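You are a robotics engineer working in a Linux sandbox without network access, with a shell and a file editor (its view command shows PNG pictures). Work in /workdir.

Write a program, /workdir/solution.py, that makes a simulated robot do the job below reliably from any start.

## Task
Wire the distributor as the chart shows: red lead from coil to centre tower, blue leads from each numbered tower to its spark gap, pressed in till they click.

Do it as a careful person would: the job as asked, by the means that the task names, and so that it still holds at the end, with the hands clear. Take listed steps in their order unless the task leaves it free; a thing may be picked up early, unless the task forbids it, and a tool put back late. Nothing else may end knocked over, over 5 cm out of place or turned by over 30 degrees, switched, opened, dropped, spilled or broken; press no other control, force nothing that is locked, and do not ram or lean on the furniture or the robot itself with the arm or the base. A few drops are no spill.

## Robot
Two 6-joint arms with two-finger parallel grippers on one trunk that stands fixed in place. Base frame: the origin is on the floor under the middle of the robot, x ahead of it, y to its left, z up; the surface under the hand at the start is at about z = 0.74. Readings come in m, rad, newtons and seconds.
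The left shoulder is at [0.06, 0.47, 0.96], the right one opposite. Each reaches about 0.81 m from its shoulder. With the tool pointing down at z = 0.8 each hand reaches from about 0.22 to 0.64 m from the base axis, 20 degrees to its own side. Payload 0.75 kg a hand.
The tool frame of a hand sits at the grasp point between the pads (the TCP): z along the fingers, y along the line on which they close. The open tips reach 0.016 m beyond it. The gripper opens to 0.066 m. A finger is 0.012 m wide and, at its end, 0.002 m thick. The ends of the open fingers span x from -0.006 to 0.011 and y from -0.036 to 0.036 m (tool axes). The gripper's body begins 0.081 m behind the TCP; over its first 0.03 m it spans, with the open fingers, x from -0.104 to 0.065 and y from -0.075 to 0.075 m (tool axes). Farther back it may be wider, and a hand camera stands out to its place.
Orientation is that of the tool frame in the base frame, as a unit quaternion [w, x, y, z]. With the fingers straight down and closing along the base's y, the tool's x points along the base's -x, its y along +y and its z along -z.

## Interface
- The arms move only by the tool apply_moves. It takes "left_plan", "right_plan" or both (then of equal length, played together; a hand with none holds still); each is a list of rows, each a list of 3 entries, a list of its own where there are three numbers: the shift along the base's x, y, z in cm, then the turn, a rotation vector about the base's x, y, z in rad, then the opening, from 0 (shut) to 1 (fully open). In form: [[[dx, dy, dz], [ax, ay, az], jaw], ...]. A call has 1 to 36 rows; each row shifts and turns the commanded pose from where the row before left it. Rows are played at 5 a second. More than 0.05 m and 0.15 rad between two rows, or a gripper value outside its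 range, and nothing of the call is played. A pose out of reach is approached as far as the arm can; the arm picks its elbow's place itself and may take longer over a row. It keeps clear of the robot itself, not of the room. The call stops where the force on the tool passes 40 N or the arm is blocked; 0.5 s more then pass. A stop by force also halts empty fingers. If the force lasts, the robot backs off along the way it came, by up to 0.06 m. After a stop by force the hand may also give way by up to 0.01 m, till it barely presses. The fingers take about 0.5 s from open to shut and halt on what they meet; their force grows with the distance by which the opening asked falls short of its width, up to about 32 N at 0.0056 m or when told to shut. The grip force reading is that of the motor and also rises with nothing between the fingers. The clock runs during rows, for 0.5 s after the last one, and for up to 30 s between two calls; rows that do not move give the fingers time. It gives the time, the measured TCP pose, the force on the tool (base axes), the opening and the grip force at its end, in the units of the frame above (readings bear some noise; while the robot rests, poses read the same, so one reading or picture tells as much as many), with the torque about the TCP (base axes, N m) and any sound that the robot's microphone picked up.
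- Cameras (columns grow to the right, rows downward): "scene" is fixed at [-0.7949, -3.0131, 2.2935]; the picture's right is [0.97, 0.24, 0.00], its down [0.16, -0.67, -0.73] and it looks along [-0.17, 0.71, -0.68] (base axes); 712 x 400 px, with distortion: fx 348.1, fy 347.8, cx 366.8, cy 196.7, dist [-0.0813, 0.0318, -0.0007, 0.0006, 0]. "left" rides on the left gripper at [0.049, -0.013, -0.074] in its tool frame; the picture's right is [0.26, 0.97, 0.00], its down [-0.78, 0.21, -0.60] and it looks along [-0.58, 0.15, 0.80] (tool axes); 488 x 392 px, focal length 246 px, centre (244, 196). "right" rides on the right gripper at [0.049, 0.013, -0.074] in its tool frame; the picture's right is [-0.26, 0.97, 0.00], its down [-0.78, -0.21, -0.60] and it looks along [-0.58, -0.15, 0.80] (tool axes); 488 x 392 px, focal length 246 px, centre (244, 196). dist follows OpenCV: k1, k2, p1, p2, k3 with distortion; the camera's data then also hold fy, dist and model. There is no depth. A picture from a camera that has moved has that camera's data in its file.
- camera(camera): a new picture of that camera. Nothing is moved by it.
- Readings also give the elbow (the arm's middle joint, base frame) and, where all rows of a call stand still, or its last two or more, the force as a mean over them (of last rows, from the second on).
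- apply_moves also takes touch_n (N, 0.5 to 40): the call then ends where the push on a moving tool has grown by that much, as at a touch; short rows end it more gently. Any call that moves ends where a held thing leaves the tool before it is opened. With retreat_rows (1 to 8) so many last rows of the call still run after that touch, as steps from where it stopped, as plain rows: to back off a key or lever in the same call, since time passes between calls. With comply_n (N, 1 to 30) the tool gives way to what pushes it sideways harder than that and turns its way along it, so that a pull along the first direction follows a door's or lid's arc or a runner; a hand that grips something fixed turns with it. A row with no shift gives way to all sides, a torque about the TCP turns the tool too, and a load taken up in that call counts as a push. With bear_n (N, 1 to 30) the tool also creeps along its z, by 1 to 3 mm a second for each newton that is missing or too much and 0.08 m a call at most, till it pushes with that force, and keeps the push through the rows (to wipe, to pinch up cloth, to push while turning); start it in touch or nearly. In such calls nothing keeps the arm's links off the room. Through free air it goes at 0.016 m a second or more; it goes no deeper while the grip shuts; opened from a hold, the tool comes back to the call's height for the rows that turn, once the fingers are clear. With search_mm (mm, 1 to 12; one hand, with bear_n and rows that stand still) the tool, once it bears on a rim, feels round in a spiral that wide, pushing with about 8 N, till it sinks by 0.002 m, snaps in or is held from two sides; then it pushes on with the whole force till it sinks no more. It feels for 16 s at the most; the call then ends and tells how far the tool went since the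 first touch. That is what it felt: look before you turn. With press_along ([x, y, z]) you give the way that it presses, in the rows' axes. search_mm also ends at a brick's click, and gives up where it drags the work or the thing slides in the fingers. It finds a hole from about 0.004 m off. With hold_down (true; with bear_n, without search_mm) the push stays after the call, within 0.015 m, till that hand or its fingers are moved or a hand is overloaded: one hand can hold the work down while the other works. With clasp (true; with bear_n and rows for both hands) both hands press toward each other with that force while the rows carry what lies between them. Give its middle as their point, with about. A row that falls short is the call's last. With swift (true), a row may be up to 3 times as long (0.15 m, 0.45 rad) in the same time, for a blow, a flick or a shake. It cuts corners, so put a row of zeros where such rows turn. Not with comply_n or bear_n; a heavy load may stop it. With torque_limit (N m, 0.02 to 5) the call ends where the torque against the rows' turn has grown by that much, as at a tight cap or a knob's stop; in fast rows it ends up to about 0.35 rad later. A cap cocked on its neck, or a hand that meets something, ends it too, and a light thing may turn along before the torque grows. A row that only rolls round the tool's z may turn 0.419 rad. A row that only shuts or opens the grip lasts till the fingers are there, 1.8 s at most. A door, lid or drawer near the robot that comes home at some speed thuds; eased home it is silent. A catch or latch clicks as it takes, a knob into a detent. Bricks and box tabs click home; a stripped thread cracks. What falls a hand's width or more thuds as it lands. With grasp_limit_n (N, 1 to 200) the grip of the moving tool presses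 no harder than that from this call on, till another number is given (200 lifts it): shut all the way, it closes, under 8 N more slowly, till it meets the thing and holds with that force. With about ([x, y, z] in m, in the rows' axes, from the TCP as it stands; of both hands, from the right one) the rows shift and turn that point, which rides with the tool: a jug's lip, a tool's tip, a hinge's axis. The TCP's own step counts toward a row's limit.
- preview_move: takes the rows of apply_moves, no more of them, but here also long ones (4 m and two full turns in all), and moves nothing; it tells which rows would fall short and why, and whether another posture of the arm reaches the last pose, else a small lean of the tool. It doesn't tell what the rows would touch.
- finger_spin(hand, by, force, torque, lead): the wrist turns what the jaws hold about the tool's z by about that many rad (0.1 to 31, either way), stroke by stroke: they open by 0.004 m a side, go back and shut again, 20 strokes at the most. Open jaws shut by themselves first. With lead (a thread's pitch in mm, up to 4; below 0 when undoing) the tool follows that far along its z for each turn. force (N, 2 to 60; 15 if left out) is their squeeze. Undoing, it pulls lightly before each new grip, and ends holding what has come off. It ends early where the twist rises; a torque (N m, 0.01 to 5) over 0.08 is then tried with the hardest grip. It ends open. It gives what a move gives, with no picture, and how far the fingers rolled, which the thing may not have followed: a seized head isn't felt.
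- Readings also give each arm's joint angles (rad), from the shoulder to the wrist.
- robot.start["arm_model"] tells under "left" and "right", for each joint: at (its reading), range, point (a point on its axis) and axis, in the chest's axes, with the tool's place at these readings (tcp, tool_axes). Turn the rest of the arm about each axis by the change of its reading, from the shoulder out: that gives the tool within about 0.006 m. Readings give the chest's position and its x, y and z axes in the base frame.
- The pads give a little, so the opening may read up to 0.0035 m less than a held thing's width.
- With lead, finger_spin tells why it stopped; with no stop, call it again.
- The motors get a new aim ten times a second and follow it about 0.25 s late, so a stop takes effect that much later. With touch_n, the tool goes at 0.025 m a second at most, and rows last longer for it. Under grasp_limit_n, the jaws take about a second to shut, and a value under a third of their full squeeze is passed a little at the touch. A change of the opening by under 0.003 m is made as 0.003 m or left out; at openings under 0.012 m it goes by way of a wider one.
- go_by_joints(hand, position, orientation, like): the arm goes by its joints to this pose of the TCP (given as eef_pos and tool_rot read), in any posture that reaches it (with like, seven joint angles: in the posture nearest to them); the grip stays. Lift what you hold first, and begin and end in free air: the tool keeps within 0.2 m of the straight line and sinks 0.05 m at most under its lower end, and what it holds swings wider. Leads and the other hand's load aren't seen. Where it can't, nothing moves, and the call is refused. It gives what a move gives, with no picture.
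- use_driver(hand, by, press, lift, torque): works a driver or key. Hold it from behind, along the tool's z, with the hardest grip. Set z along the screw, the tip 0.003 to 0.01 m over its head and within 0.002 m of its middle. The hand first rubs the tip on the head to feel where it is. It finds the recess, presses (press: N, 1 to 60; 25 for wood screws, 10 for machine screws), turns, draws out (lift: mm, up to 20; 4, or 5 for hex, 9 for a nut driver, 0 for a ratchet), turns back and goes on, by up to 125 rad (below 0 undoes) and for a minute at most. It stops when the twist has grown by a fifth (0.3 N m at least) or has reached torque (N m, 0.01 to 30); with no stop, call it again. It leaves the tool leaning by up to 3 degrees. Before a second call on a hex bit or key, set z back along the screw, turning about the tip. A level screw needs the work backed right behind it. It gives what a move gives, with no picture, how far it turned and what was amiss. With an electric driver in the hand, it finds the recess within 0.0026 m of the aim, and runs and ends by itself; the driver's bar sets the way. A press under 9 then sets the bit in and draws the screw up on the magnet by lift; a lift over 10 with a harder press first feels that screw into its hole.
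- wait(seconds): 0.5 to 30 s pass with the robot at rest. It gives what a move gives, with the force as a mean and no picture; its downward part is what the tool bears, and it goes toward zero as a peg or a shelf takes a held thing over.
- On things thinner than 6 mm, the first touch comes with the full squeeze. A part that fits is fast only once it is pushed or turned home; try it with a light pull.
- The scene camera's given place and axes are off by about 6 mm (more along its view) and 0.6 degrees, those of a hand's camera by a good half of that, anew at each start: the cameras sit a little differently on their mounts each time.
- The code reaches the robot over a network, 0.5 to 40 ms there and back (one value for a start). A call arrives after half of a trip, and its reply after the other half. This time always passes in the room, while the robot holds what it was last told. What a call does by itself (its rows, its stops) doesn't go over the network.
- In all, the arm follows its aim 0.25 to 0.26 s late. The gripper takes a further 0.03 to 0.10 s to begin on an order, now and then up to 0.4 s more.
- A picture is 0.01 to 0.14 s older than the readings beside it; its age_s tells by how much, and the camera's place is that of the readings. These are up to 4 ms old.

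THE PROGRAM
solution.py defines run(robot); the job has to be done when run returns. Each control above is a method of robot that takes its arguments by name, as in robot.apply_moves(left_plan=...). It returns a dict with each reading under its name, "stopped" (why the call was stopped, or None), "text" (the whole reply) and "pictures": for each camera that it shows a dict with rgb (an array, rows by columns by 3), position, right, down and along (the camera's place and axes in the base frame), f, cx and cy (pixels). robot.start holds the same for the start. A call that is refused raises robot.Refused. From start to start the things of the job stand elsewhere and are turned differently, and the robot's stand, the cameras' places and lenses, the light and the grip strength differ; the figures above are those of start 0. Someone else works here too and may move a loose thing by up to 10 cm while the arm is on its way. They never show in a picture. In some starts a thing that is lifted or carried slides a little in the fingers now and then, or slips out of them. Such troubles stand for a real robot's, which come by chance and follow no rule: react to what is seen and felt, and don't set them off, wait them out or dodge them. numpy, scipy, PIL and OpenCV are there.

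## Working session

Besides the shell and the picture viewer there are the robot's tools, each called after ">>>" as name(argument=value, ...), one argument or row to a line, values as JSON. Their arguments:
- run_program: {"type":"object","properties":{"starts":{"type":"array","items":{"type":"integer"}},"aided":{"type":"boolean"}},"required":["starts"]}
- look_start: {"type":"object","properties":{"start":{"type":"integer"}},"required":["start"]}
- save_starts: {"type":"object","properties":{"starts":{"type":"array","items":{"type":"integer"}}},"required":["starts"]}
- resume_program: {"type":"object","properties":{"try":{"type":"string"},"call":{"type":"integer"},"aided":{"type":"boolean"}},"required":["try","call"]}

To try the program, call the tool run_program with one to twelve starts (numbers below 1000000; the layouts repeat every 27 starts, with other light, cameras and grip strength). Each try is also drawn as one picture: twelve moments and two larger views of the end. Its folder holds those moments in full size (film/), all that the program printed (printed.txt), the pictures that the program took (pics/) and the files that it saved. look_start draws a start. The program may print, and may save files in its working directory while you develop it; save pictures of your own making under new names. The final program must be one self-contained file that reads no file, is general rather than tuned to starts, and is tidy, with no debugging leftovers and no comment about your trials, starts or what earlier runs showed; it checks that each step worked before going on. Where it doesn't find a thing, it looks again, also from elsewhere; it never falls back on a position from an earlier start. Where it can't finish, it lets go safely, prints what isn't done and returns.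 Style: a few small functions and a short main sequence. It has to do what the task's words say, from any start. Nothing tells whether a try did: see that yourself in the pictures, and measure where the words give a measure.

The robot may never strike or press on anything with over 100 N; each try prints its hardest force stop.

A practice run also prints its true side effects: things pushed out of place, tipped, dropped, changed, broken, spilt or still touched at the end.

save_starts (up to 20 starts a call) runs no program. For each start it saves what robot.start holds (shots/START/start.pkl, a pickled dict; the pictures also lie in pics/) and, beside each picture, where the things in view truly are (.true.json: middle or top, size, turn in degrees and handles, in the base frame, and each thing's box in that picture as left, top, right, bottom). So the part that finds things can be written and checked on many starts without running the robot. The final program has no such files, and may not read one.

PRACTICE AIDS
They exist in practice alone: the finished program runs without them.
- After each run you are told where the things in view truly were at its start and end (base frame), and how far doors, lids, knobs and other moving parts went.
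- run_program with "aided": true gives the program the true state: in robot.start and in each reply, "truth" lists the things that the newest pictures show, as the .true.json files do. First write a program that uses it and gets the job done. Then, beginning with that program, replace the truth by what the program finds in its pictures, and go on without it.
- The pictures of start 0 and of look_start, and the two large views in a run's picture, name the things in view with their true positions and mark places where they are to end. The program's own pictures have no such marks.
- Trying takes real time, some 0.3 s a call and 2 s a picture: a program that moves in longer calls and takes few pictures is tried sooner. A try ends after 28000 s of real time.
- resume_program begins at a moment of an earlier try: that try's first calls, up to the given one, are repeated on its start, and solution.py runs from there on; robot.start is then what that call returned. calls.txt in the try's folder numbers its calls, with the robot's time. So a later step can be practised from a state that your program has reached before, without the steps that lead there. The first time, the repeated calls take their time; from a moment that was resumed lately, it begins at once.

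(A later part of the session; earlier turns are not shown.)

```bash
cd /workdir && cat src/f_bench.py src/g_grip.py
```

```text
# ---------------------------------------------------------------- the bench

# Further things to keep clear of, as boxes in the board's frame: the vacuum can and the chart's place.
KEEP_OUT = np.array([[(24, -82, 50), (73, -30, 100)], [(150, -350, 0), (400, 350, 80)], [(185, -350, 0), (400, 350, 270)]]) * MM


class Bench:
    """The arms, the board and the sockets that hold a boot."""

    def __init__(self, robot):
        self.left, self.right = Arm(robot, "left"), Arm(robot, "right")
        self.board, self.sightings, self.plugged = None, [], []
        self.lying, self.tried, self.dropped = [], [], False

    def heading(self, degrees):
        return self.board.yaw + degrees * DEG

    def clearances(self, centres, radii=0.0):
        """How far each ball is from the board, the boots in it and the chart."""
        p = self.board.local(centres)[:, None].astype(np.float32)
        boots = [(*SOCKETS[name][:2], 0, SOCKETS[name][2] + height, radius, radius)
                 for name in self.plugged for height, radius in ((27, 8), (42, 5))]
        parts = np.vstack([ROUND_PARTS, np.reshape(boots, (-1, 6)) * MM])
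        to_parts = np.maximum(np.linalg.norm(p[..., :2] - parts[:, :2], axis=2) - parts[:, 4:].mean(axis=1), 0) ** 2
        to_parts = np.sqrt(to_parts + np.maximum(p[..., 2] - parts[:, 3], 0) ** 2)
        boxes = np.vstack([BOXES, KEEP_OUT])
        to_boxes = np.linalg.norm(np.maximum(np.maximum(boxes[:, 0] - p, p - boxes[:, 1]), 0), axis=2)
        return np.minimum(to_parts.min(axis=1), to_boxes.min(axis=1)) - radii

    def room(self, arm, point, axes, opening):
        """How far the hand is from the board and the table."""
        centres, radii = arm.balls(point, axes, opening)
        return min(self.clearances(centres, radii).min(), (centres[:, 2] - radii).min() - TABLE + 0.008)

    def strain(self, arm, point, axes, opening, room=0.003):
        """How awkward a tool pose is: 0 when it is easy, above 10 when it is out of the question."""
        q = arm.solve(point, axes)
        if q is None:
            return 100.0
        return float(4 * ramp(arm.stretch(point, axes), 0.58, 0.602) + 3 * ramp(q[4], 0.35, 0.14) + 3 * ramp(abs(q[3]), 2.4, 2.75)
                     + 8 * max(0.0, 1 - self.room(arm, point, axes, opening) / room) ** 2)

    def easiest(self, arm, choices, room=0.003, swing=0.0, opening=None):
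        """Of some (cost, pose, ...), the one with the least cost, strain and turning of the forearm."""
        def total(choice):
            q = arm.solve(*choice[1])
            if q is None:
                return np.inf
            return choice[0] + self.strain(arm, *choice[1], opening or max(arm.opening, arm.width), room) + swing * abs(q - arm.q)[3]

        return min(choices, key=total)

    def nearly(self, arm, point, axes, step=0.07):
        """A pose, leaned a little where that suits the wrist better."""
        return self.easiest(arm, [((abs(lean) + abs(veer)) / step, (point, turn(EZ * veer) @ turn(axes[:, 1] * lean) @ axes))
                                  for lean in np.arange(-3, 4) * step for veer in np.arange(-3, 4) * step], 0.002, 1.0)[1]

    def travel(self, arm, point, axes, speed=1.5, within=0.02):
        """Goes to a pose by the shortest way that keeps the hand and its boot clear of the board."""
        def room(q):
            pose = arm.pose(q)
            if arm.held is None:
                return self.room(arm, *pose, arm.opening)
            tip = arm.place(arm.held.tip, q)
            return min(self.room(arm, *pose, arm.width), self.clearances(tip[None])[0], tip[2] - TABLE)

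        ends = [arm.pose(), (point, axes)]
        goal = arm.solve(point, axes)
        if goal is None:
            raise Trouble(f"the {arm.name} arm can't reach {point.round(2)}")
        ways = []
        for lift, back in ((None, 0), (0, 0), (0.03, 0), (0, 0.05), (0.04, 0.05), (0.02, 0.11), (0.1, 0.05), (0.1, 0.15)):
            vias = [] if lift is None else [
                arm.solve(np.r_[p[:2], max(ends[0][0][2], point[2]) + lift] - back * level(bearing(a[:, 2] - a[:, 0])), a)
                for p, a in ends]
            stops = [arm.q, *[via for via in vias if via is not None], goal]
            path = [q for a, b in zip(stops, stops[1:]) for q in arm.path(a, b, speed)]
            tips = np.array([arm.place(TIPS, q) for q in path])
            wanted = np.minimum.reduce([np.full(len(path), 0.015)] + [
                room(q) + 0.2 * np.linalg.norm(tips - arm.place(TIPS, q), axis=1) for q in (arm.q, goal)])
            ways.append((min([room(q) for q in path] - wanted), path))
            if ways[-1][0] > -0.003:
                break
        margin, path = max(ways, key=lambda way: way[0])
        if len(ways) > 1: note('  way', len(ways), margin / MM)
        arm.follow(path)
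        if np.linalg.norm(arm.pose()[0] - point) > within:
            arm.go(point, axes, 0.6, within)

    def park_pose(self, arm):
        return np.array([0.24, 0.47 * arm.side, 1.04]), tool_axes(-0.3 * arm.side, 15 * DEG)

    def park(self, arm):
        self.travel(arm, *self.park_pose(arm))
        arm.opening = FULL_OPENING
        arm.reset(*self.park_pose(arm))

    def calibrate(self):
        """Fits the board's place, the joints' zeros and the cameras' mounts to all sightings of the board."""
        spread = np.tile(np.repeat([0.04, 0.002, 0.004], [6, 3, 3]), 2)

        def misfit(x):
            board, errors = Board(*x[:3]), {self.left: x[3:15], self.right: x[15:]}
            rows = []
            for arm, reading, eye, axes in self.sightings:
                model_eye, model_axes = arm.camera_pose(reading, errors[arm])
                rows += [(board.world(eye) - model_eye) / MM, turn_of(board.axes @ axes @ model_axes.T) / (0.2 * DEG)]
            return np.r_[np.concatenate(rows), x[3:] / spread, x[2] / 0.2]

        start = np.r_[self.board.origin[:2], self.board.yaw, self.left.errors, self.right.errors]
        x = least_squares(misfit, start, loss="soft_l1", f_scale=2, x_scale=0.01, max_nfev=15).x
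        self.board, self.left.errors, self.right.errors = Board(*x[:3]), x[3:15], x[15:]

    def find_board(self, arm):
        """Looks for the board without knowing where it is, from several places if need be."""
        for y, heading in ((0.16, -20), (0.05, -10), (0.28, -25), (-0.05, -25)):
            arm.go(np.array([0.26, y * arm.side, 1.06]), tool_axes(heading * arm.side * DEG, 8 * DEG), 1.5, 0.03)
            view = arm.look()
            agree, eye, axes = search_board(view)
            if agree > 280:
                if self.board is None:
                    yaw = turn_of(view.axes @ axes.T)[2]
                    self.board = Board(*(view.eye - turn(EZ * yaw) @ eye)[:2], yaw)
                self.sightings.append((arm, arm.reading, eye, axes))
                return self.calibrate()
        raise Trouble("the board is nowhere to be seen")

    def survey(self):
        """Finds the board, and calibrates each arm by looking at it from several sides."""
        for arm in (self.left, self.right):
            arm.reset(*self.park_pose(arm))
            arm.feel_slack()
        for arm in (self.left, self.right):
            self.find_board(arm)
            for heading, pitch, distance in ((50, -10, 0.36), (35, 30, 0.31), (5, 50, 0.31), (45, 55, 0.30), (80, 45, 0.32)):
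                pose = arm.watch_pose(self.board.world(np.array([0, 0, 0.08])),
                                      self.board.yaw - heading * arm.side * DEG, pitch * DEG, distance)
                if self.strain(arm, *pose, FULL_OPENING, 0.04) < 7:
                    self.travel(arm, *pose, 2)
                    view = arm.look()
                    _, pixels, normals = self.board.edges(view)
                    (du, dv), _ = view.best_shift(pixels, normals, 30)
                    view.axes = view.axes @ turn(np.array([dv, -du, 0]) / view.f)
                    if self.board.align(view, (8, 6, 5, 4, 3, 2, 2)) > 230:
                        self.sightings.append((arm, arm.reading, self.board.local(view.eye), self.board.axes.T @ view.axes))
                        self.calibrate()
            self.park(arm)

    def close_look(self, arm):
        """A view from near the board, with the camera's pose corrected by the board's edges."""
        view = arm.look()
        points, pixels, normals = self.board.edges(view)
        view.agree, view.board = 0, self.board
        if len(points) > 30:
            (du, dv), _ = view.best_shift(pixels, normals, 12)
            distance = np.median((points - view.eye) @ view.axes[:, 2])
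            view.eye = view.eye - view.axes @ np.array([du, dv, 0]) * distance / view.f
            view.agree = self.board.align(view, (5, 4, 3, 2, 2), 0.002, 0.008)
        return view



# ---------------------------------------------------------------- holding a boot

TILT = 38 * DEG        # the fingers slant toward the pin, so that the camera sees it and the hand clears the posts
TILTS = np.array([22, 30, 38]) * DEG
GRIP_AT = 0.0285       # from the pin's tip


def grip_pose(boot, toward, tilt, depth=0.008):
    """The tool pose that takes a boot from a given side; the boot's axis passes depth beyond the TCP."""
    toward = unit(toward - (toward @ boot.axis) * boot.axis)
    z = np.cos(tilt) * toward - np.sin(tilt) * boot.axis
    x = -np.cos(tilt) * boot.axis - np.sin(tilt) * toward
    return boot.at(GRIP_AT) - depth * z, np.c_[x, np.cross(z, x), z]


def carried(boot, point, axes):
    return Boot(point + axes @ boot.tip, axes @ boot.axis, boot.colour)


def in_tool(boot, point, axes):
    return Boot((boot.tip - point) @ axes, boot.axis @ axes, boot.colour)


def carry_pose(held, tip, axis, toward):
    """The tool pose that gives the held boot this place and axis, with the hand looking toward a direction."""
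    forward = unit(np.cross(EY, held.axis))
    forward *= np.sign(forward[2])
    axes = np.c_[toward, np.cross(axis, toward), axis] @ np.c_[forward, np.cross(held.axis, forward), held.axis].T
    return tip - axes @ held.tip, axes


def upright_pose(held, tip, heading):
    return carry_pose(held, tip, EZ, level(heading))


def refind(view, boot, spread, belief, others=(), least=0.45):
    """Finds a boot again near where it is expected."""
    sight = unit(boot.at(0.027) - view.eye)
    across = unit(np.cross(boot.axis, sight))
    count = int(spread / 0.002)
    middles = grid(boot.at(0.027), (across * 0.002, count), (np.cross(sight, across) * 0.002, count), (sight * 0.008, 1))
    guesses = best_boots(view, middles, fan(boot.axis, sight, 5 * DEG, 3 + count // 4), 0.2)[:3]
    guesses = [Boot(guess.tip, guess.axis, boot.colour) for guess in guesses] + [boot]
    fits = [guess.fitted([view, *others], belief) for guess in guesses]
    best = max(fits, key=lambda fit: fit.agree - np.linalg.norm(fit.at(0.027) - boot.at(0.027)) * 5)
    if best.agree < least:
        raise Trouble("the boot is not where it was expected")
    return best


def measure_held(arm, view):
    """Where the boot sits in the fingers now."""
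    if not arm.has_boot():
        raise Trouble("there is no boot between the fingers")
    point, axes = arm.seen_pose(view)
    before = carried(arm.held, point, axes)

    def belief(boot):
        return np.r_[(boot.at(GRIP_AT) - point) @ axes[:, 1] / 0.003, (boot.tip - before.tip) / 0.003,
                     (boot.axis - before.axis) / 0.03]

    boot = refind(view, before, 0.012, belief, least=0.25)
    arm.held = in_tool(boot, point, axes)
    return boot


def shut_on(arm, boot, pose):
    """Shuts the fingers on a boot that lies between them, and checks the grip."""
    arm.grip(0)
    arm.held, arm.taken_at = in_tool(boot, *pose), arm.pose()
    arm.held.tip[1] = 0
    measure_held(arm, arm.look())
    grip = arm.held.at(GRIP_AT)
    note('held', (grip / MM).round(1), arm.held.axis, arm.width / MM)
    if grip[2] > 0.0175 or abs((grip - 0.01 * EZ) @ arm.held.axis) > 0.007:
        raise Trouble("the boot sits badly in the fingers")


# ---------------------------------------------------------------- boots that lie on the table

def lying(boot):
    return [boot.axis[2] / 0.08, (boot.at(0.027)[2] - TABLE - 0.008) / 0.006]


def clutter(view, boot):
    """How much lies across the boot or where the fingers have to go."""
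    maps, across = colour_maps(view), unit(np.cross(EZ, boot.axis))
    beside = [grid(boot.at(0.028) + 0.0145 * side * across, (boot.axis * 0.003, 4), (across * 0.002, 1)) for side in (1, -1)]
    upon = grid(boot.at(0.025), (boot.axis * 0.002, 10))
    return (sum(sample(maps, view.project(spots)[None])[0][:, [0, 2, 3]].max(axis=1).mean() for spots in beside)
            + 3 * sample(maps, view.project(upon)[None])[0][:, 2:].max(axis=1).mean())


def boots_on_table(bench, arm, x=0.22):
    """Looks over the table on this arm's side and before the board."""
    boots = []
    arm.opening = FULL_OPENING
    for offset in (0.46, 0.31, 0.14):
        y = np.clip(bench.board.origin[1] + offset * arm.side, -0.52, 0.52)
        bench.travel(arm, *bench.nearly(arm, np.array([x, y, 1.02]), tool_axes(0, 4 * DEG)), 2)
        view = arm.look()
        middles = grid(np.array([x + 0.15, y, TABLE + 0.009]), (EX * 0.003, 80), (EY * 0.003, 90))
        for guess in best_boots(view, middles, [level(a) for a in np.arange(0, 360, 10) * DEG], 0.25):
            boot = guess.fitted([view], lying, (3, 2, 2))
            if boot.agree > 0.5 and bench.clearances(boot.at(0.027)[None])[0] > 0:
                boot.clutter = clutter(view, boot)
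                boots.append(boot)
    distinct = []
    for boot in sorted(boots, key=lambda b: -b.agree):
        if all(np.linalg.norm(boot.at(0.027) - other.at(0.027)) > 0.013 for other in distinct):
            distinct.append(boot)
    return distinct


def partner_sides(boots):
    """Pairs the boots by how they lie; gives for each on which side its partner is (1 is to the left of its axis)."""
    def mismatch(pair):
        a, b = pair
        gap = b.tip - a.tip
        return abs(np.linalg.norm(gap) - 0.044) / 0.02 + abs(gap @ unit(a.axis + b.axis)) / 0.015 + np.linalg.norm(a.axis - b.axis) / 0.2

    sides = {}
    for a, b in sorted(combinations(boots, 2), key=mismatch):
        if a.colour == b.colour and a not in sides and b not in sides and np.linalg.norm(a.tip - b.tip) < 0.12:
            sides[a] = np.sign(np.cross(a.axis, b.at(0.04) - a.at(0.04))[2])
            sides[b] = np.sign(np.cross(b.axis, a.at(0.04) - b.at(0.04))[2])
    return sides


def table_grip(boot, tilt):
    """The grip on a lying boot that brings the fingertips just down to the table."""
    return grip_pose(boot, -EZ, tilt, 0.016 + 0.006 * np.tan(abs(tilt)) - 0.0075 / np.cos(tilt))


def pick_up(bench, arm, boot, tilt, others):
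    """Takes a boot from the table and lifts it; the fingers go down midway between it and its neighbours."""
    gap = min([np.linalg.norm(other.at(s) - boot.at(GRIP_AT)) for other in others if other is not boot
               for s in (0.015, 0.025, 0.035)] + [0.03])
    point, axes = table_grip(boot, tilt)
    arm.opening = 0.05
    bench.travel(arm, *bench.nearly(arm, point + 0.15 * EZ, axes), 2)
    for height, spread, arm.opening in ((0.07, 0.016, 0.05), (0.025, 0.008, max(gap - 0.002, 0.021))):
        arm.go(point + height * EZ, axes, 1, 0.004)
        boot = refind(arm.look(), boot, spread, lying)
        point, axes = table_grip(boot, tilt)
    arm.go(point + 0.012 * EZ, axes, 0.5, 0.0015)
    arm.shift(point - arm.pose()[0])
    shut_on(arm, boot, (point, axes))
    arm.go(point + 0.05 * EZ, axes, 0.6, 0.02)
    bench.travel(arm, *bench.easiest(arm, [(abs(x - min(point[0], 0.33)) * 20, (np.array([x, point[1], 0.96]), axes))
                                           for x in np.arange(0.2, 0.5, 0.02)])[1], 1.2)


def put_down(bench, arm):
    """Lays the held lead out straight on the freest part of the table on this arm's side."""
    def crowding(tip):
        mine = grid(tip + 0.03 * EX, (EX * 0.03, 1), (EY * 0.044, 1))
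        gaps = [np.linalg.norm(mine - boot.at(s), axis=1).min() for boot in bench.lying for s in np.arange(0, 0.25, 0.02)]
        return -min(gaps + [0.05]) * 100 + abs(tip[0] - 0.26) * 10 + abs(tip[1] - bench.board.origin[1])

    tips = [np.array([x, y, TABLE + 0.011]) for x in (0.22, 0.26, 0.3, 0.34) for y in np.arange(0, 0.53, 0.02) * arm.side
            if (y - bench.board.origin[1]) * arm.side > 0.23]
    point, axes = bench.easiest(arm, [(crowding(tip), carry_pose(arm.held, tip, EX, -EZ)) for tip in tips])[1]
    bench.travel(arm, *bench.nearly(arm, point + [0.05, 0, 0.2], axes))
    arm.go(*bench.nearly(arm, point + [0.05, 0, 0.06], axes), 1, 0.02)
    arm.go(point, axes, 0.7, 0.005)
    arm.release(0.03)
    arm.go(*bench.nearly(arm, point + 0.12 * EZ, axes), 1, 0.03)


# ---------------------------------------------------------------- boots that hang or lean anywhere

def look_at(bench, arm, point, heading, pitch, distance):
    """A view of a point near the board, from about this side."""
    arm.opening = FULL_OPENING
    bench.travel(arm, *bench.easiest(arm, [
        ((abs(veer) + abs(lean)) * 3, arm.watch_pose(point, heading + veer, pitch + lean, distance))
        for veer in np.arange(-4, 5) * 0.15 for lean in np.arange(-3, 3) * 0.15], 0.02, 0.3)[1])
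    return bench.close_look(arm)


def loose_boot_in(bench, view, centre, radius, colour):
    """The loose boot near a point that the view shows best, or None. Those known to lie on the table don't count."""
    ahead = level(bearing(centre - view.eye))
    sight, across = unit(centre - view.eye), np.cross(EZ, ahead)
    count = int(radius / 0.0035)
    middles = grid(centre, (sight * 0.02, count // 5), (across * 0.0035, count), (np.cross(sight, across) * 0.0035, count))
    middles = middles[(np.linalg.norm(middles - centre, axis=1) < radius) & (middles[:, 2] > TABLE)]
    middles = middles[bench.clearances(middles) > 0.003]
    normal = unit(ahead + sight)
    guesses = best_boots(view, middles, fan(unit(np.cross(normal, across)), normal, 10 * DEG, 18), 0.25)
    guesses = [guess for guess in guesses if all(
        np.linalg.norm(view.project(guess.at(0.02)) - view.project(boot.at(0.02))) > 9 for boot in bench.lying)]
    fits = [(guess.fitted([view], lambda boot: [boot.axis @ normal / 0.25]), guess.score) for guess in guesses[:5]]
    note('loose', [((bench.board.local(b.at(.027)) / MM).round(), b.axis.round(2), b.colour, b.agree, s) for b, s in fits])
    fits = [(fit.agree + 0.3 * score - 0.3 * (fit.colour != colour) - np.linalg.norm(fit.at(0.027) - centre), fit)
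            for fit, score in fits if fit.agree > 0.45 and bench.clearances(fit.at(0.027)[None])[0] > 0]
    merit, boot = max(fits, key=lambda fit: fit[0], default=(0, None))
    return Boot(boot.tip, boot.axis, colour) if merit > 0.55 else None


def find_loose(bench, arm, centre, radius, colour, wish):
    """Looks for a loose boot near a point, from one side after the other; gives it and the views that show it."""
    for veer, pitch in ((0, 48), (45, 48), (-45, 48), (0, 15), (80, 40), (-80, 40)):
        heading = wish + veer * DEG
        first = look_at(bench, arm, centre, heading, pitch * DEG, 0.11 + radius)
        boot = loose_boot_in(bench, first, centre, radius, colour)
        if boot is not None:
            return boot, [first]
    raise Trouble("no loose boot can be made out")


def loose_grip(bench, arm, boot, wish, tilts):
    """The side from which, and the slant with which, a loose boot is best taken."""
    choices = []
    for toward in fan(unit(np.cross(boot.axis, level(wish + np.pi / 2))), boot.axis, 6 * DEG, 30):
        for tilt, cost in tilts.items():
            point, axes = grip_pose(boot, toward, tilt)
            if arm.solve(point, axes) is not None and axes[2, 2] < 0.1:
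                way_in = bench.room(arm, point - 0.025 * axes[:, 2], axes, 0.028)
                choices.append((cost + 2.5 * np.linalg.norm(toward - level(wish)) + 5 * ramp(way_in, 0.005, -0.002),
                                (point, axes), toward, tilt))
    if not choices:
        raise Trouble("the loose boot is out of reach")
    _, pose, toward, tilt = bench.easiest(arm, choices, 0.008, 0.4, 0.028)
    note('take', bearing(toward) / DEG, toward[2], tilt / DEG, bench.room(arm, *pose, .028) / MM)
    return toward, tilt


def take_loose(bench, arm, boot, views, wish, tilts):
    """Closes in on a loose boot by sight and takes it."""
    toward, tilt = loose_grip(bench, arm, boot, wish, tilts)
    for distance, spread, arm.opening in ((0.085, 0.03, 0.06), (0.055, 0.016, 0.04), (0.028, 0.01, 0.028)):
        point, axes = grip_pose(boot, toward, tilt)
        bench.travel(arm, *bench.nearly(arm, point - distance * axes[:, 2], axes), 1.2, 0.12 * distance)
        view, before = bench.close_look(arm), boot
        fits = []
        for others in (views[-2:], []):
            with suppress(Trouble):
                fits.append((refind(view, boot, spread, lambda b: (b.axis - before.axis) / (0.3 if others else 0.1), others), others))
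        if not fits:
            raise Trouble("the loose boot is no longer where it hung")
        boot, others = max(fits, key=lambda fit: fit[0].agree + 0.12 * bool(fit[1]))
        note('refound', (bench.board.local(boot.at(0.027)) / MM).round(), boot.axis.round(2), [f[0].agree for f in fits])
        views = [*others, view]
        if distance > 0.08:
            toward, tilt = loose_grip(bench, arm, boot, wish, tilts)
    point, axes = grip_pose(boot, toward, tilt)
    if bench.room(arm, point, axes, 0.024) < -0.002:
        raise Trouble("there is no room for the fingers at the loose boot")
    arm.go(*bench.nearly(arm, point + arm.pose()[0] - arm.seen_pose(view)[0], axes, 0.02), 0.5, 0.0025)
    shut_on(arm, boot, (point, axes))
```

```bash
cd /workdir && cat src/h_plug.py src/i_main.py dev/tail.py mk.sh dev/n.sh dev/v.py
```

```text
# ---------------------------------------------------------------- plugging a boot in

def best_heading(bench, arm, held, name, wish):
    """The heading from which the hand best reaches a socket, and how awkward that is."""
    top = bench.board.socket(name)

    def cost(heading):
        return (max(bench.strain(arm, *upright_pose(held, top + z * EZ, heading), 0.022) for z in (-PIN, 0.008, 0.02))
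                + abs(heading - wish) / (20 * DEG))

    heading = min(wish + np.arange(-50, 51, 5) * DEG, key=cost)
    return heading, cost(heading)


def tilt_costs(bench, arm, name, wish):
    """How awkward a socket is to reach for each slant of the grip."""
    upright = Boot(np.zeros(3), EZ)
    return {tilt: best_heading(bench, arm, in_tool(upright, *grip_pose(upright, EX, tilt, 0.01)), name, wish)[1]
            + (TILT - tilt) / (10 * DEG) for tilt in TILTS}


def pin_offset(bench, arm, name):
    """From the socket's mouth to the pin's tip, and the turn that would set the boot upright."""
    view = bench.close_look(arm)
    boot = measure_held(arm, view)
    if view.agree < 25:
        raise Trouble(f"the {name} can't be made out")
    note('  off', ((boot.tip - bench.board.socket(name)) / MM).round(1), (boot.axis[:2] / DEG).round(1), int(view.agree), boot.agree)
    return boot.tip - bench.board.socket(name), np.cross(boot.axis, EZ)


def hover(bench, arm, name):
    """Brings the pin just above the socket's mouth, with the boot upright; gives its height."""
    for attempt in range(6):
        offset, spin = pin_offset(bench, arm, name)
        swing = arm.jacobian(arm.held.tip)[:, 1]
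        miss = offset - 0.004 * swing / swing[2]
        if np.linalg.norm(spin) > 1.2 * DEG and attempt < 2:
            arm.lean(spin, arm.held.tip)
        elif attempt == 5 or np.hypot(*miss[:2]) < 1.2 * MM and abs(miss[2]) < 2.5 * MM:
            return offset[2]
        else:
            arm.shift(-miss * (1 if attempt < 2 else 0.7), arm.held.tip)


def enter(bench, arm, name):
    """Sets the pin lightly on the socket and slides it, by sight, till it has dropped into the hole."""
    for _ in range(3):
        arm.lower(hover(bench, arm, name) + 0.007, arm.held.tip)
        note('lowered')
        for _ in range(7):
            offset, spin = pin_offset(bench, arm, name)
            aside = np.hypot(*offset[:2])
            if offset[2] < -2.5 * MM and aside < 2.5 * MM:
                return spin
            if aside > 7 * MM:
                break
            arm.shift(np.r_[-offset[:2], -0.0015 - max(offset[2], 0)], arm.held.tip)
        arm.relax()
        arm.shift((0.005 - min(offset[2], 0)) * EZ, arm.held.tip)
    raise Trouble(f"the pin did not find the {name}")


def press(arm):
    """Pushes straight down, ever harder and giving way to the sides, till just after the boot has snapped in."""
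    start, snaps, forces = arm.q, arm.snaps, []
    with suppress(Trouble):
        for _ in range(20):
            last = arm.snaps > snaps
            step = arm.jacobian(arm.held.tip).T @ np.r_[0.5 * arm.force[:2], np.clip(arm.force[2] - 36, -4, 0)] / STIFFNESS
            step[3:] += 0.3 * (start - arm.q)[3:]
            arm.command([step / 2] * 2)
            forces.append(f'{arm.force[2]:.0f}/{np.hypot(*arm.force[:2]):.0f}' + '*' * (arm.snaps > snaps))
            if last:
                break
    arm.relax()
    note('  press', *forces)


def push_home(bench, arm, name, spin):
    """Presses till the boot has been heard to snap in and is seen to sit deep."""
    snaps = arm.snaps
    for _ in range(3):
        if np.linalg.norm(spin) > 1.2 * DEG:
            arm.lean(spin, arm.held.tip)
        press(arm)
        offset, spin = pin_offset(bench, arm, name)
        if arm.snaps > snaps and offset[2] < -11 * MM:
            return
    raise Trouble(f"the boot did not snap into the {name}")


def withdraw(bench, arm, way_out, distance):
    """Draws the empty hand back against a heading; where a lead has hooked it, it gives way and slips out sideways."""
    start, axes = arm.pose()
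    point = start - 0.02 * level(bearing(axes[:, 2] - axes[:, 0])) + 0.007 * EZ
    ahead, aside = level(way_out), level(way_out + np.pi / 2)
    for _ in range(14):
        arm.go(*bench.nearly(arm, point, axes), 1, 1)
        if np.linalg.norm(arm.force) > 11:
            note('hooked', arm.force)
            point = point + 0.02 * ahead - 0.025 * np.sign(arm.force @ aside) * aside
        elif np.linalg.norm(point - start) < distance:
            point = point - 0.03 * ahead + 0.006 * EZ
        else:
            return
    raise Trouble("a lead has hooked the hand")


def plug(bench, arm, name, heading):
    """Plugs the held boot into a socket and lets go of it."""
    top = bench.board.socket(name)
    bench.travel(arm, *bench.nearly(arm, *upright_pose(arm.held, top + 0.028 * EZ, heading)), 1, 0.01)
    arm.feel_slack()
    measure_held(arm, bench.close_look(arm))
    heading, cost = best_heading(bench, arm, arm.held, name, heading)
    note('heading', heading / DEG, cost)
    arm.go(*upright_pose(arm.held, top + 0.009 * EZ, heading), 0.6, 0.005)
    push_home(bench, arm, name, enter(bench, arm, name))
    bench.plugged.append(name)
    arm.release(0.024)
    return heading


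# ---------------------------------------------------------------- one lead

# A lead is stiff: while one boot is held upright, the other hangs beside it, to the left (1) or the right (-1).
# For either case a route names the first socket and the headings (degrees from the board's x) at that socket, at
# the loose boot, at the second socket and on the way out, so that the hand stays clear of the leads already in.
Route = namedtuple("Route", "first at_first at_loose second at_second way_out")
Lead = namedtuple("Lead", "hand colour side routes")
LEADS = [
    Lead("left", "red", -1, {-1: Route("coil", -80, -15, "centre tower", -25, -15),
                             1: Route("coil", 0, -45, "centre tower", -25, -15)}),
    Lead("left", "blue", 1, {1: Route("gap 1", -20, -50, "tower 1", -38, -65),
                             -1: Route("gap 1", -80, -45, "tower 1", -38, -65)}),
    Lead("right", "blue", 1, {1: Route("tower 2", 70, 60, "gap 2", 40, 55),
                              -1: Route("gap 2", 75, 95, "tower 2", 65, 110)}),
    Lead("right", "blue", -1, {-1: Route("gap 3", 75, 95, "tower 3", 70, 95),
                               1: Route("gap 3", 85, 50, "tower 3", 70, 95)}),
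    Lead("right", "blue", -1, {-1: Route("gap 4", 20, 55, "tower 4", 90, 115),
                               1: Route("gap 4", 85, 50, "tower 4", 90, 115)}),
]


def choose_boot(bench, arm, lead, boots):
    """The lying boot, and the slant of the grip, that suit this lead best. A steep grip only serves to move a lead."""
    route, sides = lead.routes[lead.side], partner_sides(boots)
    tilts = {**tilt_costs(bench, arm, route.first, bench.heading(route.at_first)), 0: 9, -20 * DEG: 10}
    choices = []
    for boot in boots:
        away = (boot.tip[1] - bench.board.origin[1]) * arm.side
        cost = (3 * (sides.get(boot) != lead.side) + 6 * boot.clutter + 4 * (1 - boot.agree) + 8 * boot.tip[0] + 10 * abs(away)
                + 20 * (away < 0.12 and arm is bench.left and lead.colour == "blue")
                + 4 * sum(np.linalg.norm(boot.tip - tip) < 0.015 for tip in bench.tried))
        choices += [(cost + extra, table_grip(boot, tilt), boot, tilt) for tilt, extra in tilts.items()]
    note([(b.colour, b.at(.027)[:2], round(bearing(b.axis) / DEG), b.agree, b.clutter, int(sides.get(b, 0))) for b in boots])
    return bench.easiest(arm, choices, 0.004, 0, 0.028)[2:]


def fetch(bench, arm, lead):
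    """Takes a lead by one boot, from the table or from where it has fallen on the board."""
    for x in (0.22, 0.22, 0.36, 0.22):
        bench.lying = boots_on_table(bench, arm, x)
        boots = [boot for boot in bench.lying if boot.colour == lead.colour]
        due = sum(2 for other in LEADS[LEADS.index(lead):] if (other.hand, other.colour) == (lead.hand, lead.colour))
        if len(boots) < due - 1 and (bench.dropped or not boots):
            with suppress(Trouble):
                wish = bench.heading(-50 * arm.side)
                boot, views = find_loose(bench, arm, bench.board.world(np.array([-0.03, 0.05 * arm.side, 0.05])), 0.19, lead.colour, wish)
                take_loose(bench, arm, boot, views, wish, dict.fromkeys(TILTS, 0))
                arm.go(*bench.nearly(arm, np.r_[arm.pose()[0][:2], 1.02], arm.pose()[1]), 1, 0.03)
                put_down(bench, arm)
                continue
        if boots and arm.held is None:
            boot, tilt = choose_boot(bench, arm, lead, boots)
            note('chosen', boot.at(.027), tilt / DEG)
            bench.tried.append(boot.tip)
            bench.lying = [other for other in bench.lying if other is not boot]
            pick_up(bench, arm, boot, tilt, bench.lying)
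            if tilt > 0:
                return
            put_down(bench, arm)
    raise Trouble(f"no {lead.colour} lead can be taken")


def loose_side(bench, arm, lead):
    """Stands the held boot upright beside the board and sees on which side the lead's other leg hangs."""
    wish, y, views = bench.heading(lead.routes[lead.side].at_first), bench.board.origin[1] + 0.28 * arm.side, []
    point, axes = bench.easiest(arm, [
        (abs(heading - wish) + 10 * abs(z - 0.95) + 10 * abs(x - 0.42), upright_pose(arm.held, np.array([x, y, z]), heading))
        for x in (0.38, 0.42, 0.46) for z in (0.92, 0.95, 1.0) for heading in np.arange(-10, 81, 10) * -DEG * arm.side], 0.03, 0.3)[1]
    for veer in (0.2 * arm.side, 0):
        bench.travel(arm, *bench.nearly(arm, point, turn(EZ * veer) @ axes))
        views.append(arm.look())
    both = np.minimum(*[colour_maps(view)[..., 2 if lead.colour == "red" else 3] for view in views])
    boot, left = measure_held(arm, views[1]), unit(np.cross(EZ, axes[:, 2]))

    def cable(side):
        middles = grid(boot.at(0.016) + side * 0.06 * left, (left * 0.001, 42))
        lines = np.vstack([middles[:, None] + np.arange(-4, 5)[:, None] * 0.002 * axis for axis in fan(EZ, np.cross(left, EZ), 0.15, 4)])
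        on, *flanks = (sample(both, views[1].project(lines + k * left)).mean(axis=1) for k in (0, 0.009, -0.009))
        return (on - np.maximum(*flanks)).max()

    note('side', cable(1), cable(-1))
    return -lead.side if cable(-lead.side) > max(cable(lead.side), 0.4) else lead.side


def first_end(bench, arm, lead):
    """Fetches the lead and plugs one boot in; gives the route taken and the direction in which the other boot hangs."""
    fetch(bench, arm, lead)
    side = loose_side(bench, arm, lead)
    route = lead.routes[side]
    heading, _ = best_heading(bench, arm, arm.held, route.first, bench.heading(route.at_first))
    above = bench.board.socket(route.first) + 0.06 * EZ
    bench.travel(arm, *bench.easiest(arm, [(3 * abs(veer) - 10 * back, upright_pose(arm.held, above - back * level(heading + veer), heading + veer))
                                           for back in (0.04, 0.08, 0.12) for veer in np.arange(-6, 7) * 0.1], 0.02, 0.3)[1])
    heading = plug(bench, arm, route.first, heading)
    return route, heading + side * np.pi / 2


def second_end(bench, arm, lead, route, direction):
    """Takes the boot that hangs loose and plugs it in."""
    wish, at_second = bench.heading(route.at_loose), bench.heading(route.at_second)
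    expected = bench.board.socket(route.first) + 0.04 * level(direction) - 0.03 * EZ
    boot, views = find_loose(bench, arm, expected, 0.1, lead.colour, wish)
    take_loose(bench, arm, boot, views, wish, tilt_costs(bench, arm, route.second, at_second))
    plug(bench, arm, route.second, best_heading(bench, arm, arm.held, route.second, at_second)[0])


def back_out(bench, arm, tethered):
    """After a mishap: puts a boot that is still held back, frees the hand and parks it."""
    with suppress(Trouble):
        arm.relax()
        if arm.held is not None and arm.has_boot():
            point, axes = arm.pose()
            if np.linalg.norm(point - arm.taken_at[0]) > 0.015:
                arm.go(*bench.nearly(arm, point + 0.035 * EZ, axes), 0.5, 1)
                bench.travel(arm, *arm.taken_at) if tethered else put_down(bench, arm)
        elif arm.held is not None:
            bench.dropped = True
    with suppress(Trouble):
        arm.release(max(arm.opening, 0.026))
        point, axes = arm.pose()
        arm.go(*bench.nearly(arm, point - 0.03 * axes[:, 2], axes), 0.7, 1)
        withdraw(bench, arm, bearing(bench.board.origin - arm.pose()[0]) / 2 - arm.side * 0.7, 0.1)
    with suppress(Trouble):
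        bench.park(arm)


def wire(bench, lead, route=None, direction=None):
    """Plugs in both ends of a lead, starting again from what is found after each mishap."""
    arm = getattr(bench, lead.hand)
    for _ in range(8):
        try:
            if route is None:
                mark(bench, lead)
                route, direction = first_end(bench, arm, lead)
                withdraw(bench, arm, bearing(arm.pose()[1][:, 2]), 0.07)
            if route.second not in bench.plugged:
                mark(bench, lead, route, direction)
                second_end(bench, arm, lead, route, direction)
                withdraw(bench, arm, bench.heading(route.way_out), 0.08 if "gap" in route.second else 0.16)
            return bench.park(arm)
        except Trouble as trouble:
            print(f"{trouble}; trying again")
            oops()
            back_out(bench, arm, route is not None)
    raise Trouble("too many mishaps")


def run(robot):
    bench = Bench(robot)
    try:
        bench.survey()
        for lead in LEADS:
            wire(bench, lead)
    except Trouble as trouble:
        print(f"Stopped: {trouble}")
    empty = [name for name in SOCKETS if name not in bench.plugged]
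    print(f"Not wired: {', '.join(empty)}" if empty else "All five leads are in.")

# ---- development only
import pickle, sys, traceback
np.set_printoptions(precision=3, suppress=True, linewidth=220, floatmode='maxprec')
LOG = []; CALLS = [0]; TRUTH = [None]; VIEWS = []
def fmt(x):
    if isinstance(x, np.ndarray): return str(x.round(1 if np.abs(x).max() > 1.5 else 3))
    if isinstance(x, (float, np.floating)): return f'{x:.2f}'
    if isinstance(x, (list, tuple)): return '(' + ' '.join(map(fmt, x)) + ')'
    return str(x)
OUT = open('notes.txt', 'w')
def note(*a):
    OUT.write(f'c{CALLS[0]} p{len(LOG) - 1} ' + ' '.join(map(fmt, a)) + '\n'); OUT.flush()
class Spy:
    def __init__(s, robot): s.robot = robot; s.start = robot.start; s.Refused = robot.Refused
    def __getattr__(s, k):
        def f(**kw):
            CALLS[0] += 1; r = getattr(s.robot, k)(**kw); TRUTH[0] = r.get('truth')
            extra = [l[:150] for l in r['text'].split('\n') if not l.startswith(('left_', 'right_', 'chest', 'time', 'stops so far')) and 'joints allow' not in l and l != 'heard: snap']
            if k == 'camera': s.last = r['pictures'][kw['camera']]
            elif extra or r['stopped']: note('!!', extra)
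            return r
        return f
_look = Arm.look
def look(self):
    v = _look(self); rgb = self.robot.last['rgb']
    LOG.append(dict(jpg=cv2.imencode('.jpg', rgb, [1, 97])[1], arm=self.name, tag=sys._getframe(1).f_code.co_name + '/' + sys._getframe(2).f_code.co_name, eye0=v.eye, axes0=v.axes, f=v.f,
                    reading=self.reading, errors=self.errors, mount=self.mount, truth=TRUTH[0], call=CALLS[0], width=self.width, fits=[], view=v.__dict__,
                    board=None if BENCH[0].board is None else (*BENCH[0].board.origin[:2], BENCH[0].board.yaw)))
    v.log = LOG[-1]
    for old in LOG[:-6]:
        if 'view' in old: d = old.pop('view'); old.update(eye=d['eye'], axes=d['axes'])
    return v
Arm.look = look
_fitted = Boot.fitted
def fitted(self, views, *a, **k):
    b = _fitted(self, views, *a, **k); views[0].log['fits'].append((b.tip, b.axis, b.agree)); return b
Boot.fitted = fitted
BENCH = [None]
_init = Bench.__init__
def init(self, robot): BENCH[0] = self; _init(self, robot)
Bench.__init__ = init
STATES = {}
def mark(bench, lead, *rest):
    arm = getattr(bench, lead.hand); note('=====', LEADS.index(lead), rest[0].second if rest else 'first', arm.reply['time'])
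    keep = lambda o, skip: {k: v for k, v in o.__dict__.items() if k not in skip}
    STATES[CALLS[0]] = dict(lead=LEADS.index(lead), rest=(tuple(rest[0]), rest[1]) if rest else None, board=(*bench.board.origin[:2], bench.board.yaw), plugged=list(bench.plugged),
        lying=[(b.tip, b.axis, b.colour) for b in bench.lying], arms={n: pickle.loads(pickle.dumps(keep(getattr(bench, n), ('robot', 'reply', 'held')))) for n in ('left', 'right')})
    pickle.dump(STATES, open('states.pkl', 'wb'))
def oops():
    tb = traceback.extract_tb(sys.exc_info()[2]); note('OOPS', str(sys.exc_info()[1])[:110], '/'.join(f.name for f in tb[1:]))
def resumed(robot):
    import base64
    st = pickle.loads(base64.b64decode(RESUME)); bench = Bench(robot); bench.board = Board(*st['board']); bench.plugged = st['plugged']; bench.lying = [Boot(*b) for b in st['lying']]
    for n, d in st['arms'].items(): getattr(bench, n).__dict__.update(d)
    for i, lead in enumerate(LEADS[st['lead']:st['lead'] + COUNT]):
        wire(bench, lead, *((Route(*st['rest'][0]), st['rest'][1]) if i == 0 and st['rest'] else ()))
    print(bench.plugged)
_run = resumed if 'RESUME' in globals() else run
def run(robot):
    try: _run(Spy(robot))
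    except Exception: note('EXC', repr(sys.exc_info()[1])[:150], [f.name for f in traceback.extract_tb(sys.exc_info()[2])][2:], traceback.extract_tb(sys.exc_info()[2])[-1].lineno); print(repr(sys.exc_info()[1])[:150])
    for old in LOG:
        if 'view' in old: d = old.pop('view'); old.update(eye=d['eye'], axes=d['axes'])
    pickle.dump(LOG, open('log.pkl', 'wb'))
#!/bin/bash
# mk.sh [RUN call count]
cd /workdir && cat src/[a-y]_*.py > solution.py
if [ -n "$1" ]; then python -c "
import pickle,base64,sys
print('RESUME = %r\nCOUNT = ${3:-5}' % base64.b64encode(pickle.dumps(pickle.load(open('runs/$1/states.pkl','rb'))[$2])))" >> solution.py; fi
cat dev/tail.py >> solution.py && python -m py_compile solution.py && date
#!/bin/bash
# n.sh RUN [from-line-pattern]
grep -v '^ \|^<run\|^$' /workdir/runs/$1/notes.txt | sed 's/  */ /g; s/\[ /[/g; s/ \]/]/g' | cut -c1-${W:-170}
# usage: v.py RUN idx[,idx|a-b...] cols scale
from lib import *
def load(d):
    d=sorted(glob.glob(f'/workdir/runs/{d}*'))[-1] if d!='-' else sorted(glob.glob('/workdir/runs/*'))[-1]
    return pickle.load(open(d+'/log.pkl','rb'))
def view(l,fitted=True):
    A=l['axes' if fitted else 'axes0']
    return View(dict(rgb=cv2.imdecode(l['jpg'],1),f=l['f'],cx=244,cy=196,position=l['eye' if fitted else 'eye0'],right=A[:,0],down=A[:,1],along=A[:,2]))
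if __name__=='__main__':
    log=load(sys.argv[1]); ids=[]
    for a in sys.argv[2].split(','): ids+=list(range(int(a.split('-')[0]),min(int(a.split('-')[-1])+1,len(log))))
    k=float(sys.argv[4]) if len(sys.argv)>4 else 1; ims=[]
    for i in ids:
        l=log[i]; v=view(l); im=canvas(v,max(k,1),f"{i}{l['arm'][0]} {l['tag']}")
        if l['board'] and not np.allclose(l['eye'],l['eye0']): dots(im,v,Board(*l['board']).edges(v)[0])
        for tip,axis,ag in l['fits']:
            if ag>.4 or len(l['fits'])<3:
                dots(im,v,Boot(tip,axis).edges(v.eye)[0],(255,255,0)); u,w=pix(im,v,tip)[0]; cv2.putText(im,f'{ag*100:.0f}',(u+6,w+10),0,.45,(0,0,255),1)
        ims.append(im)
    mont(ims,'/workdir/pics/a.png',int(sys.argv[3]),min(k,1))
```

```bash
cd /workdir && ./mk.sh
```

```text
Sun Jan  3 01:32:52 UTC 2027
```

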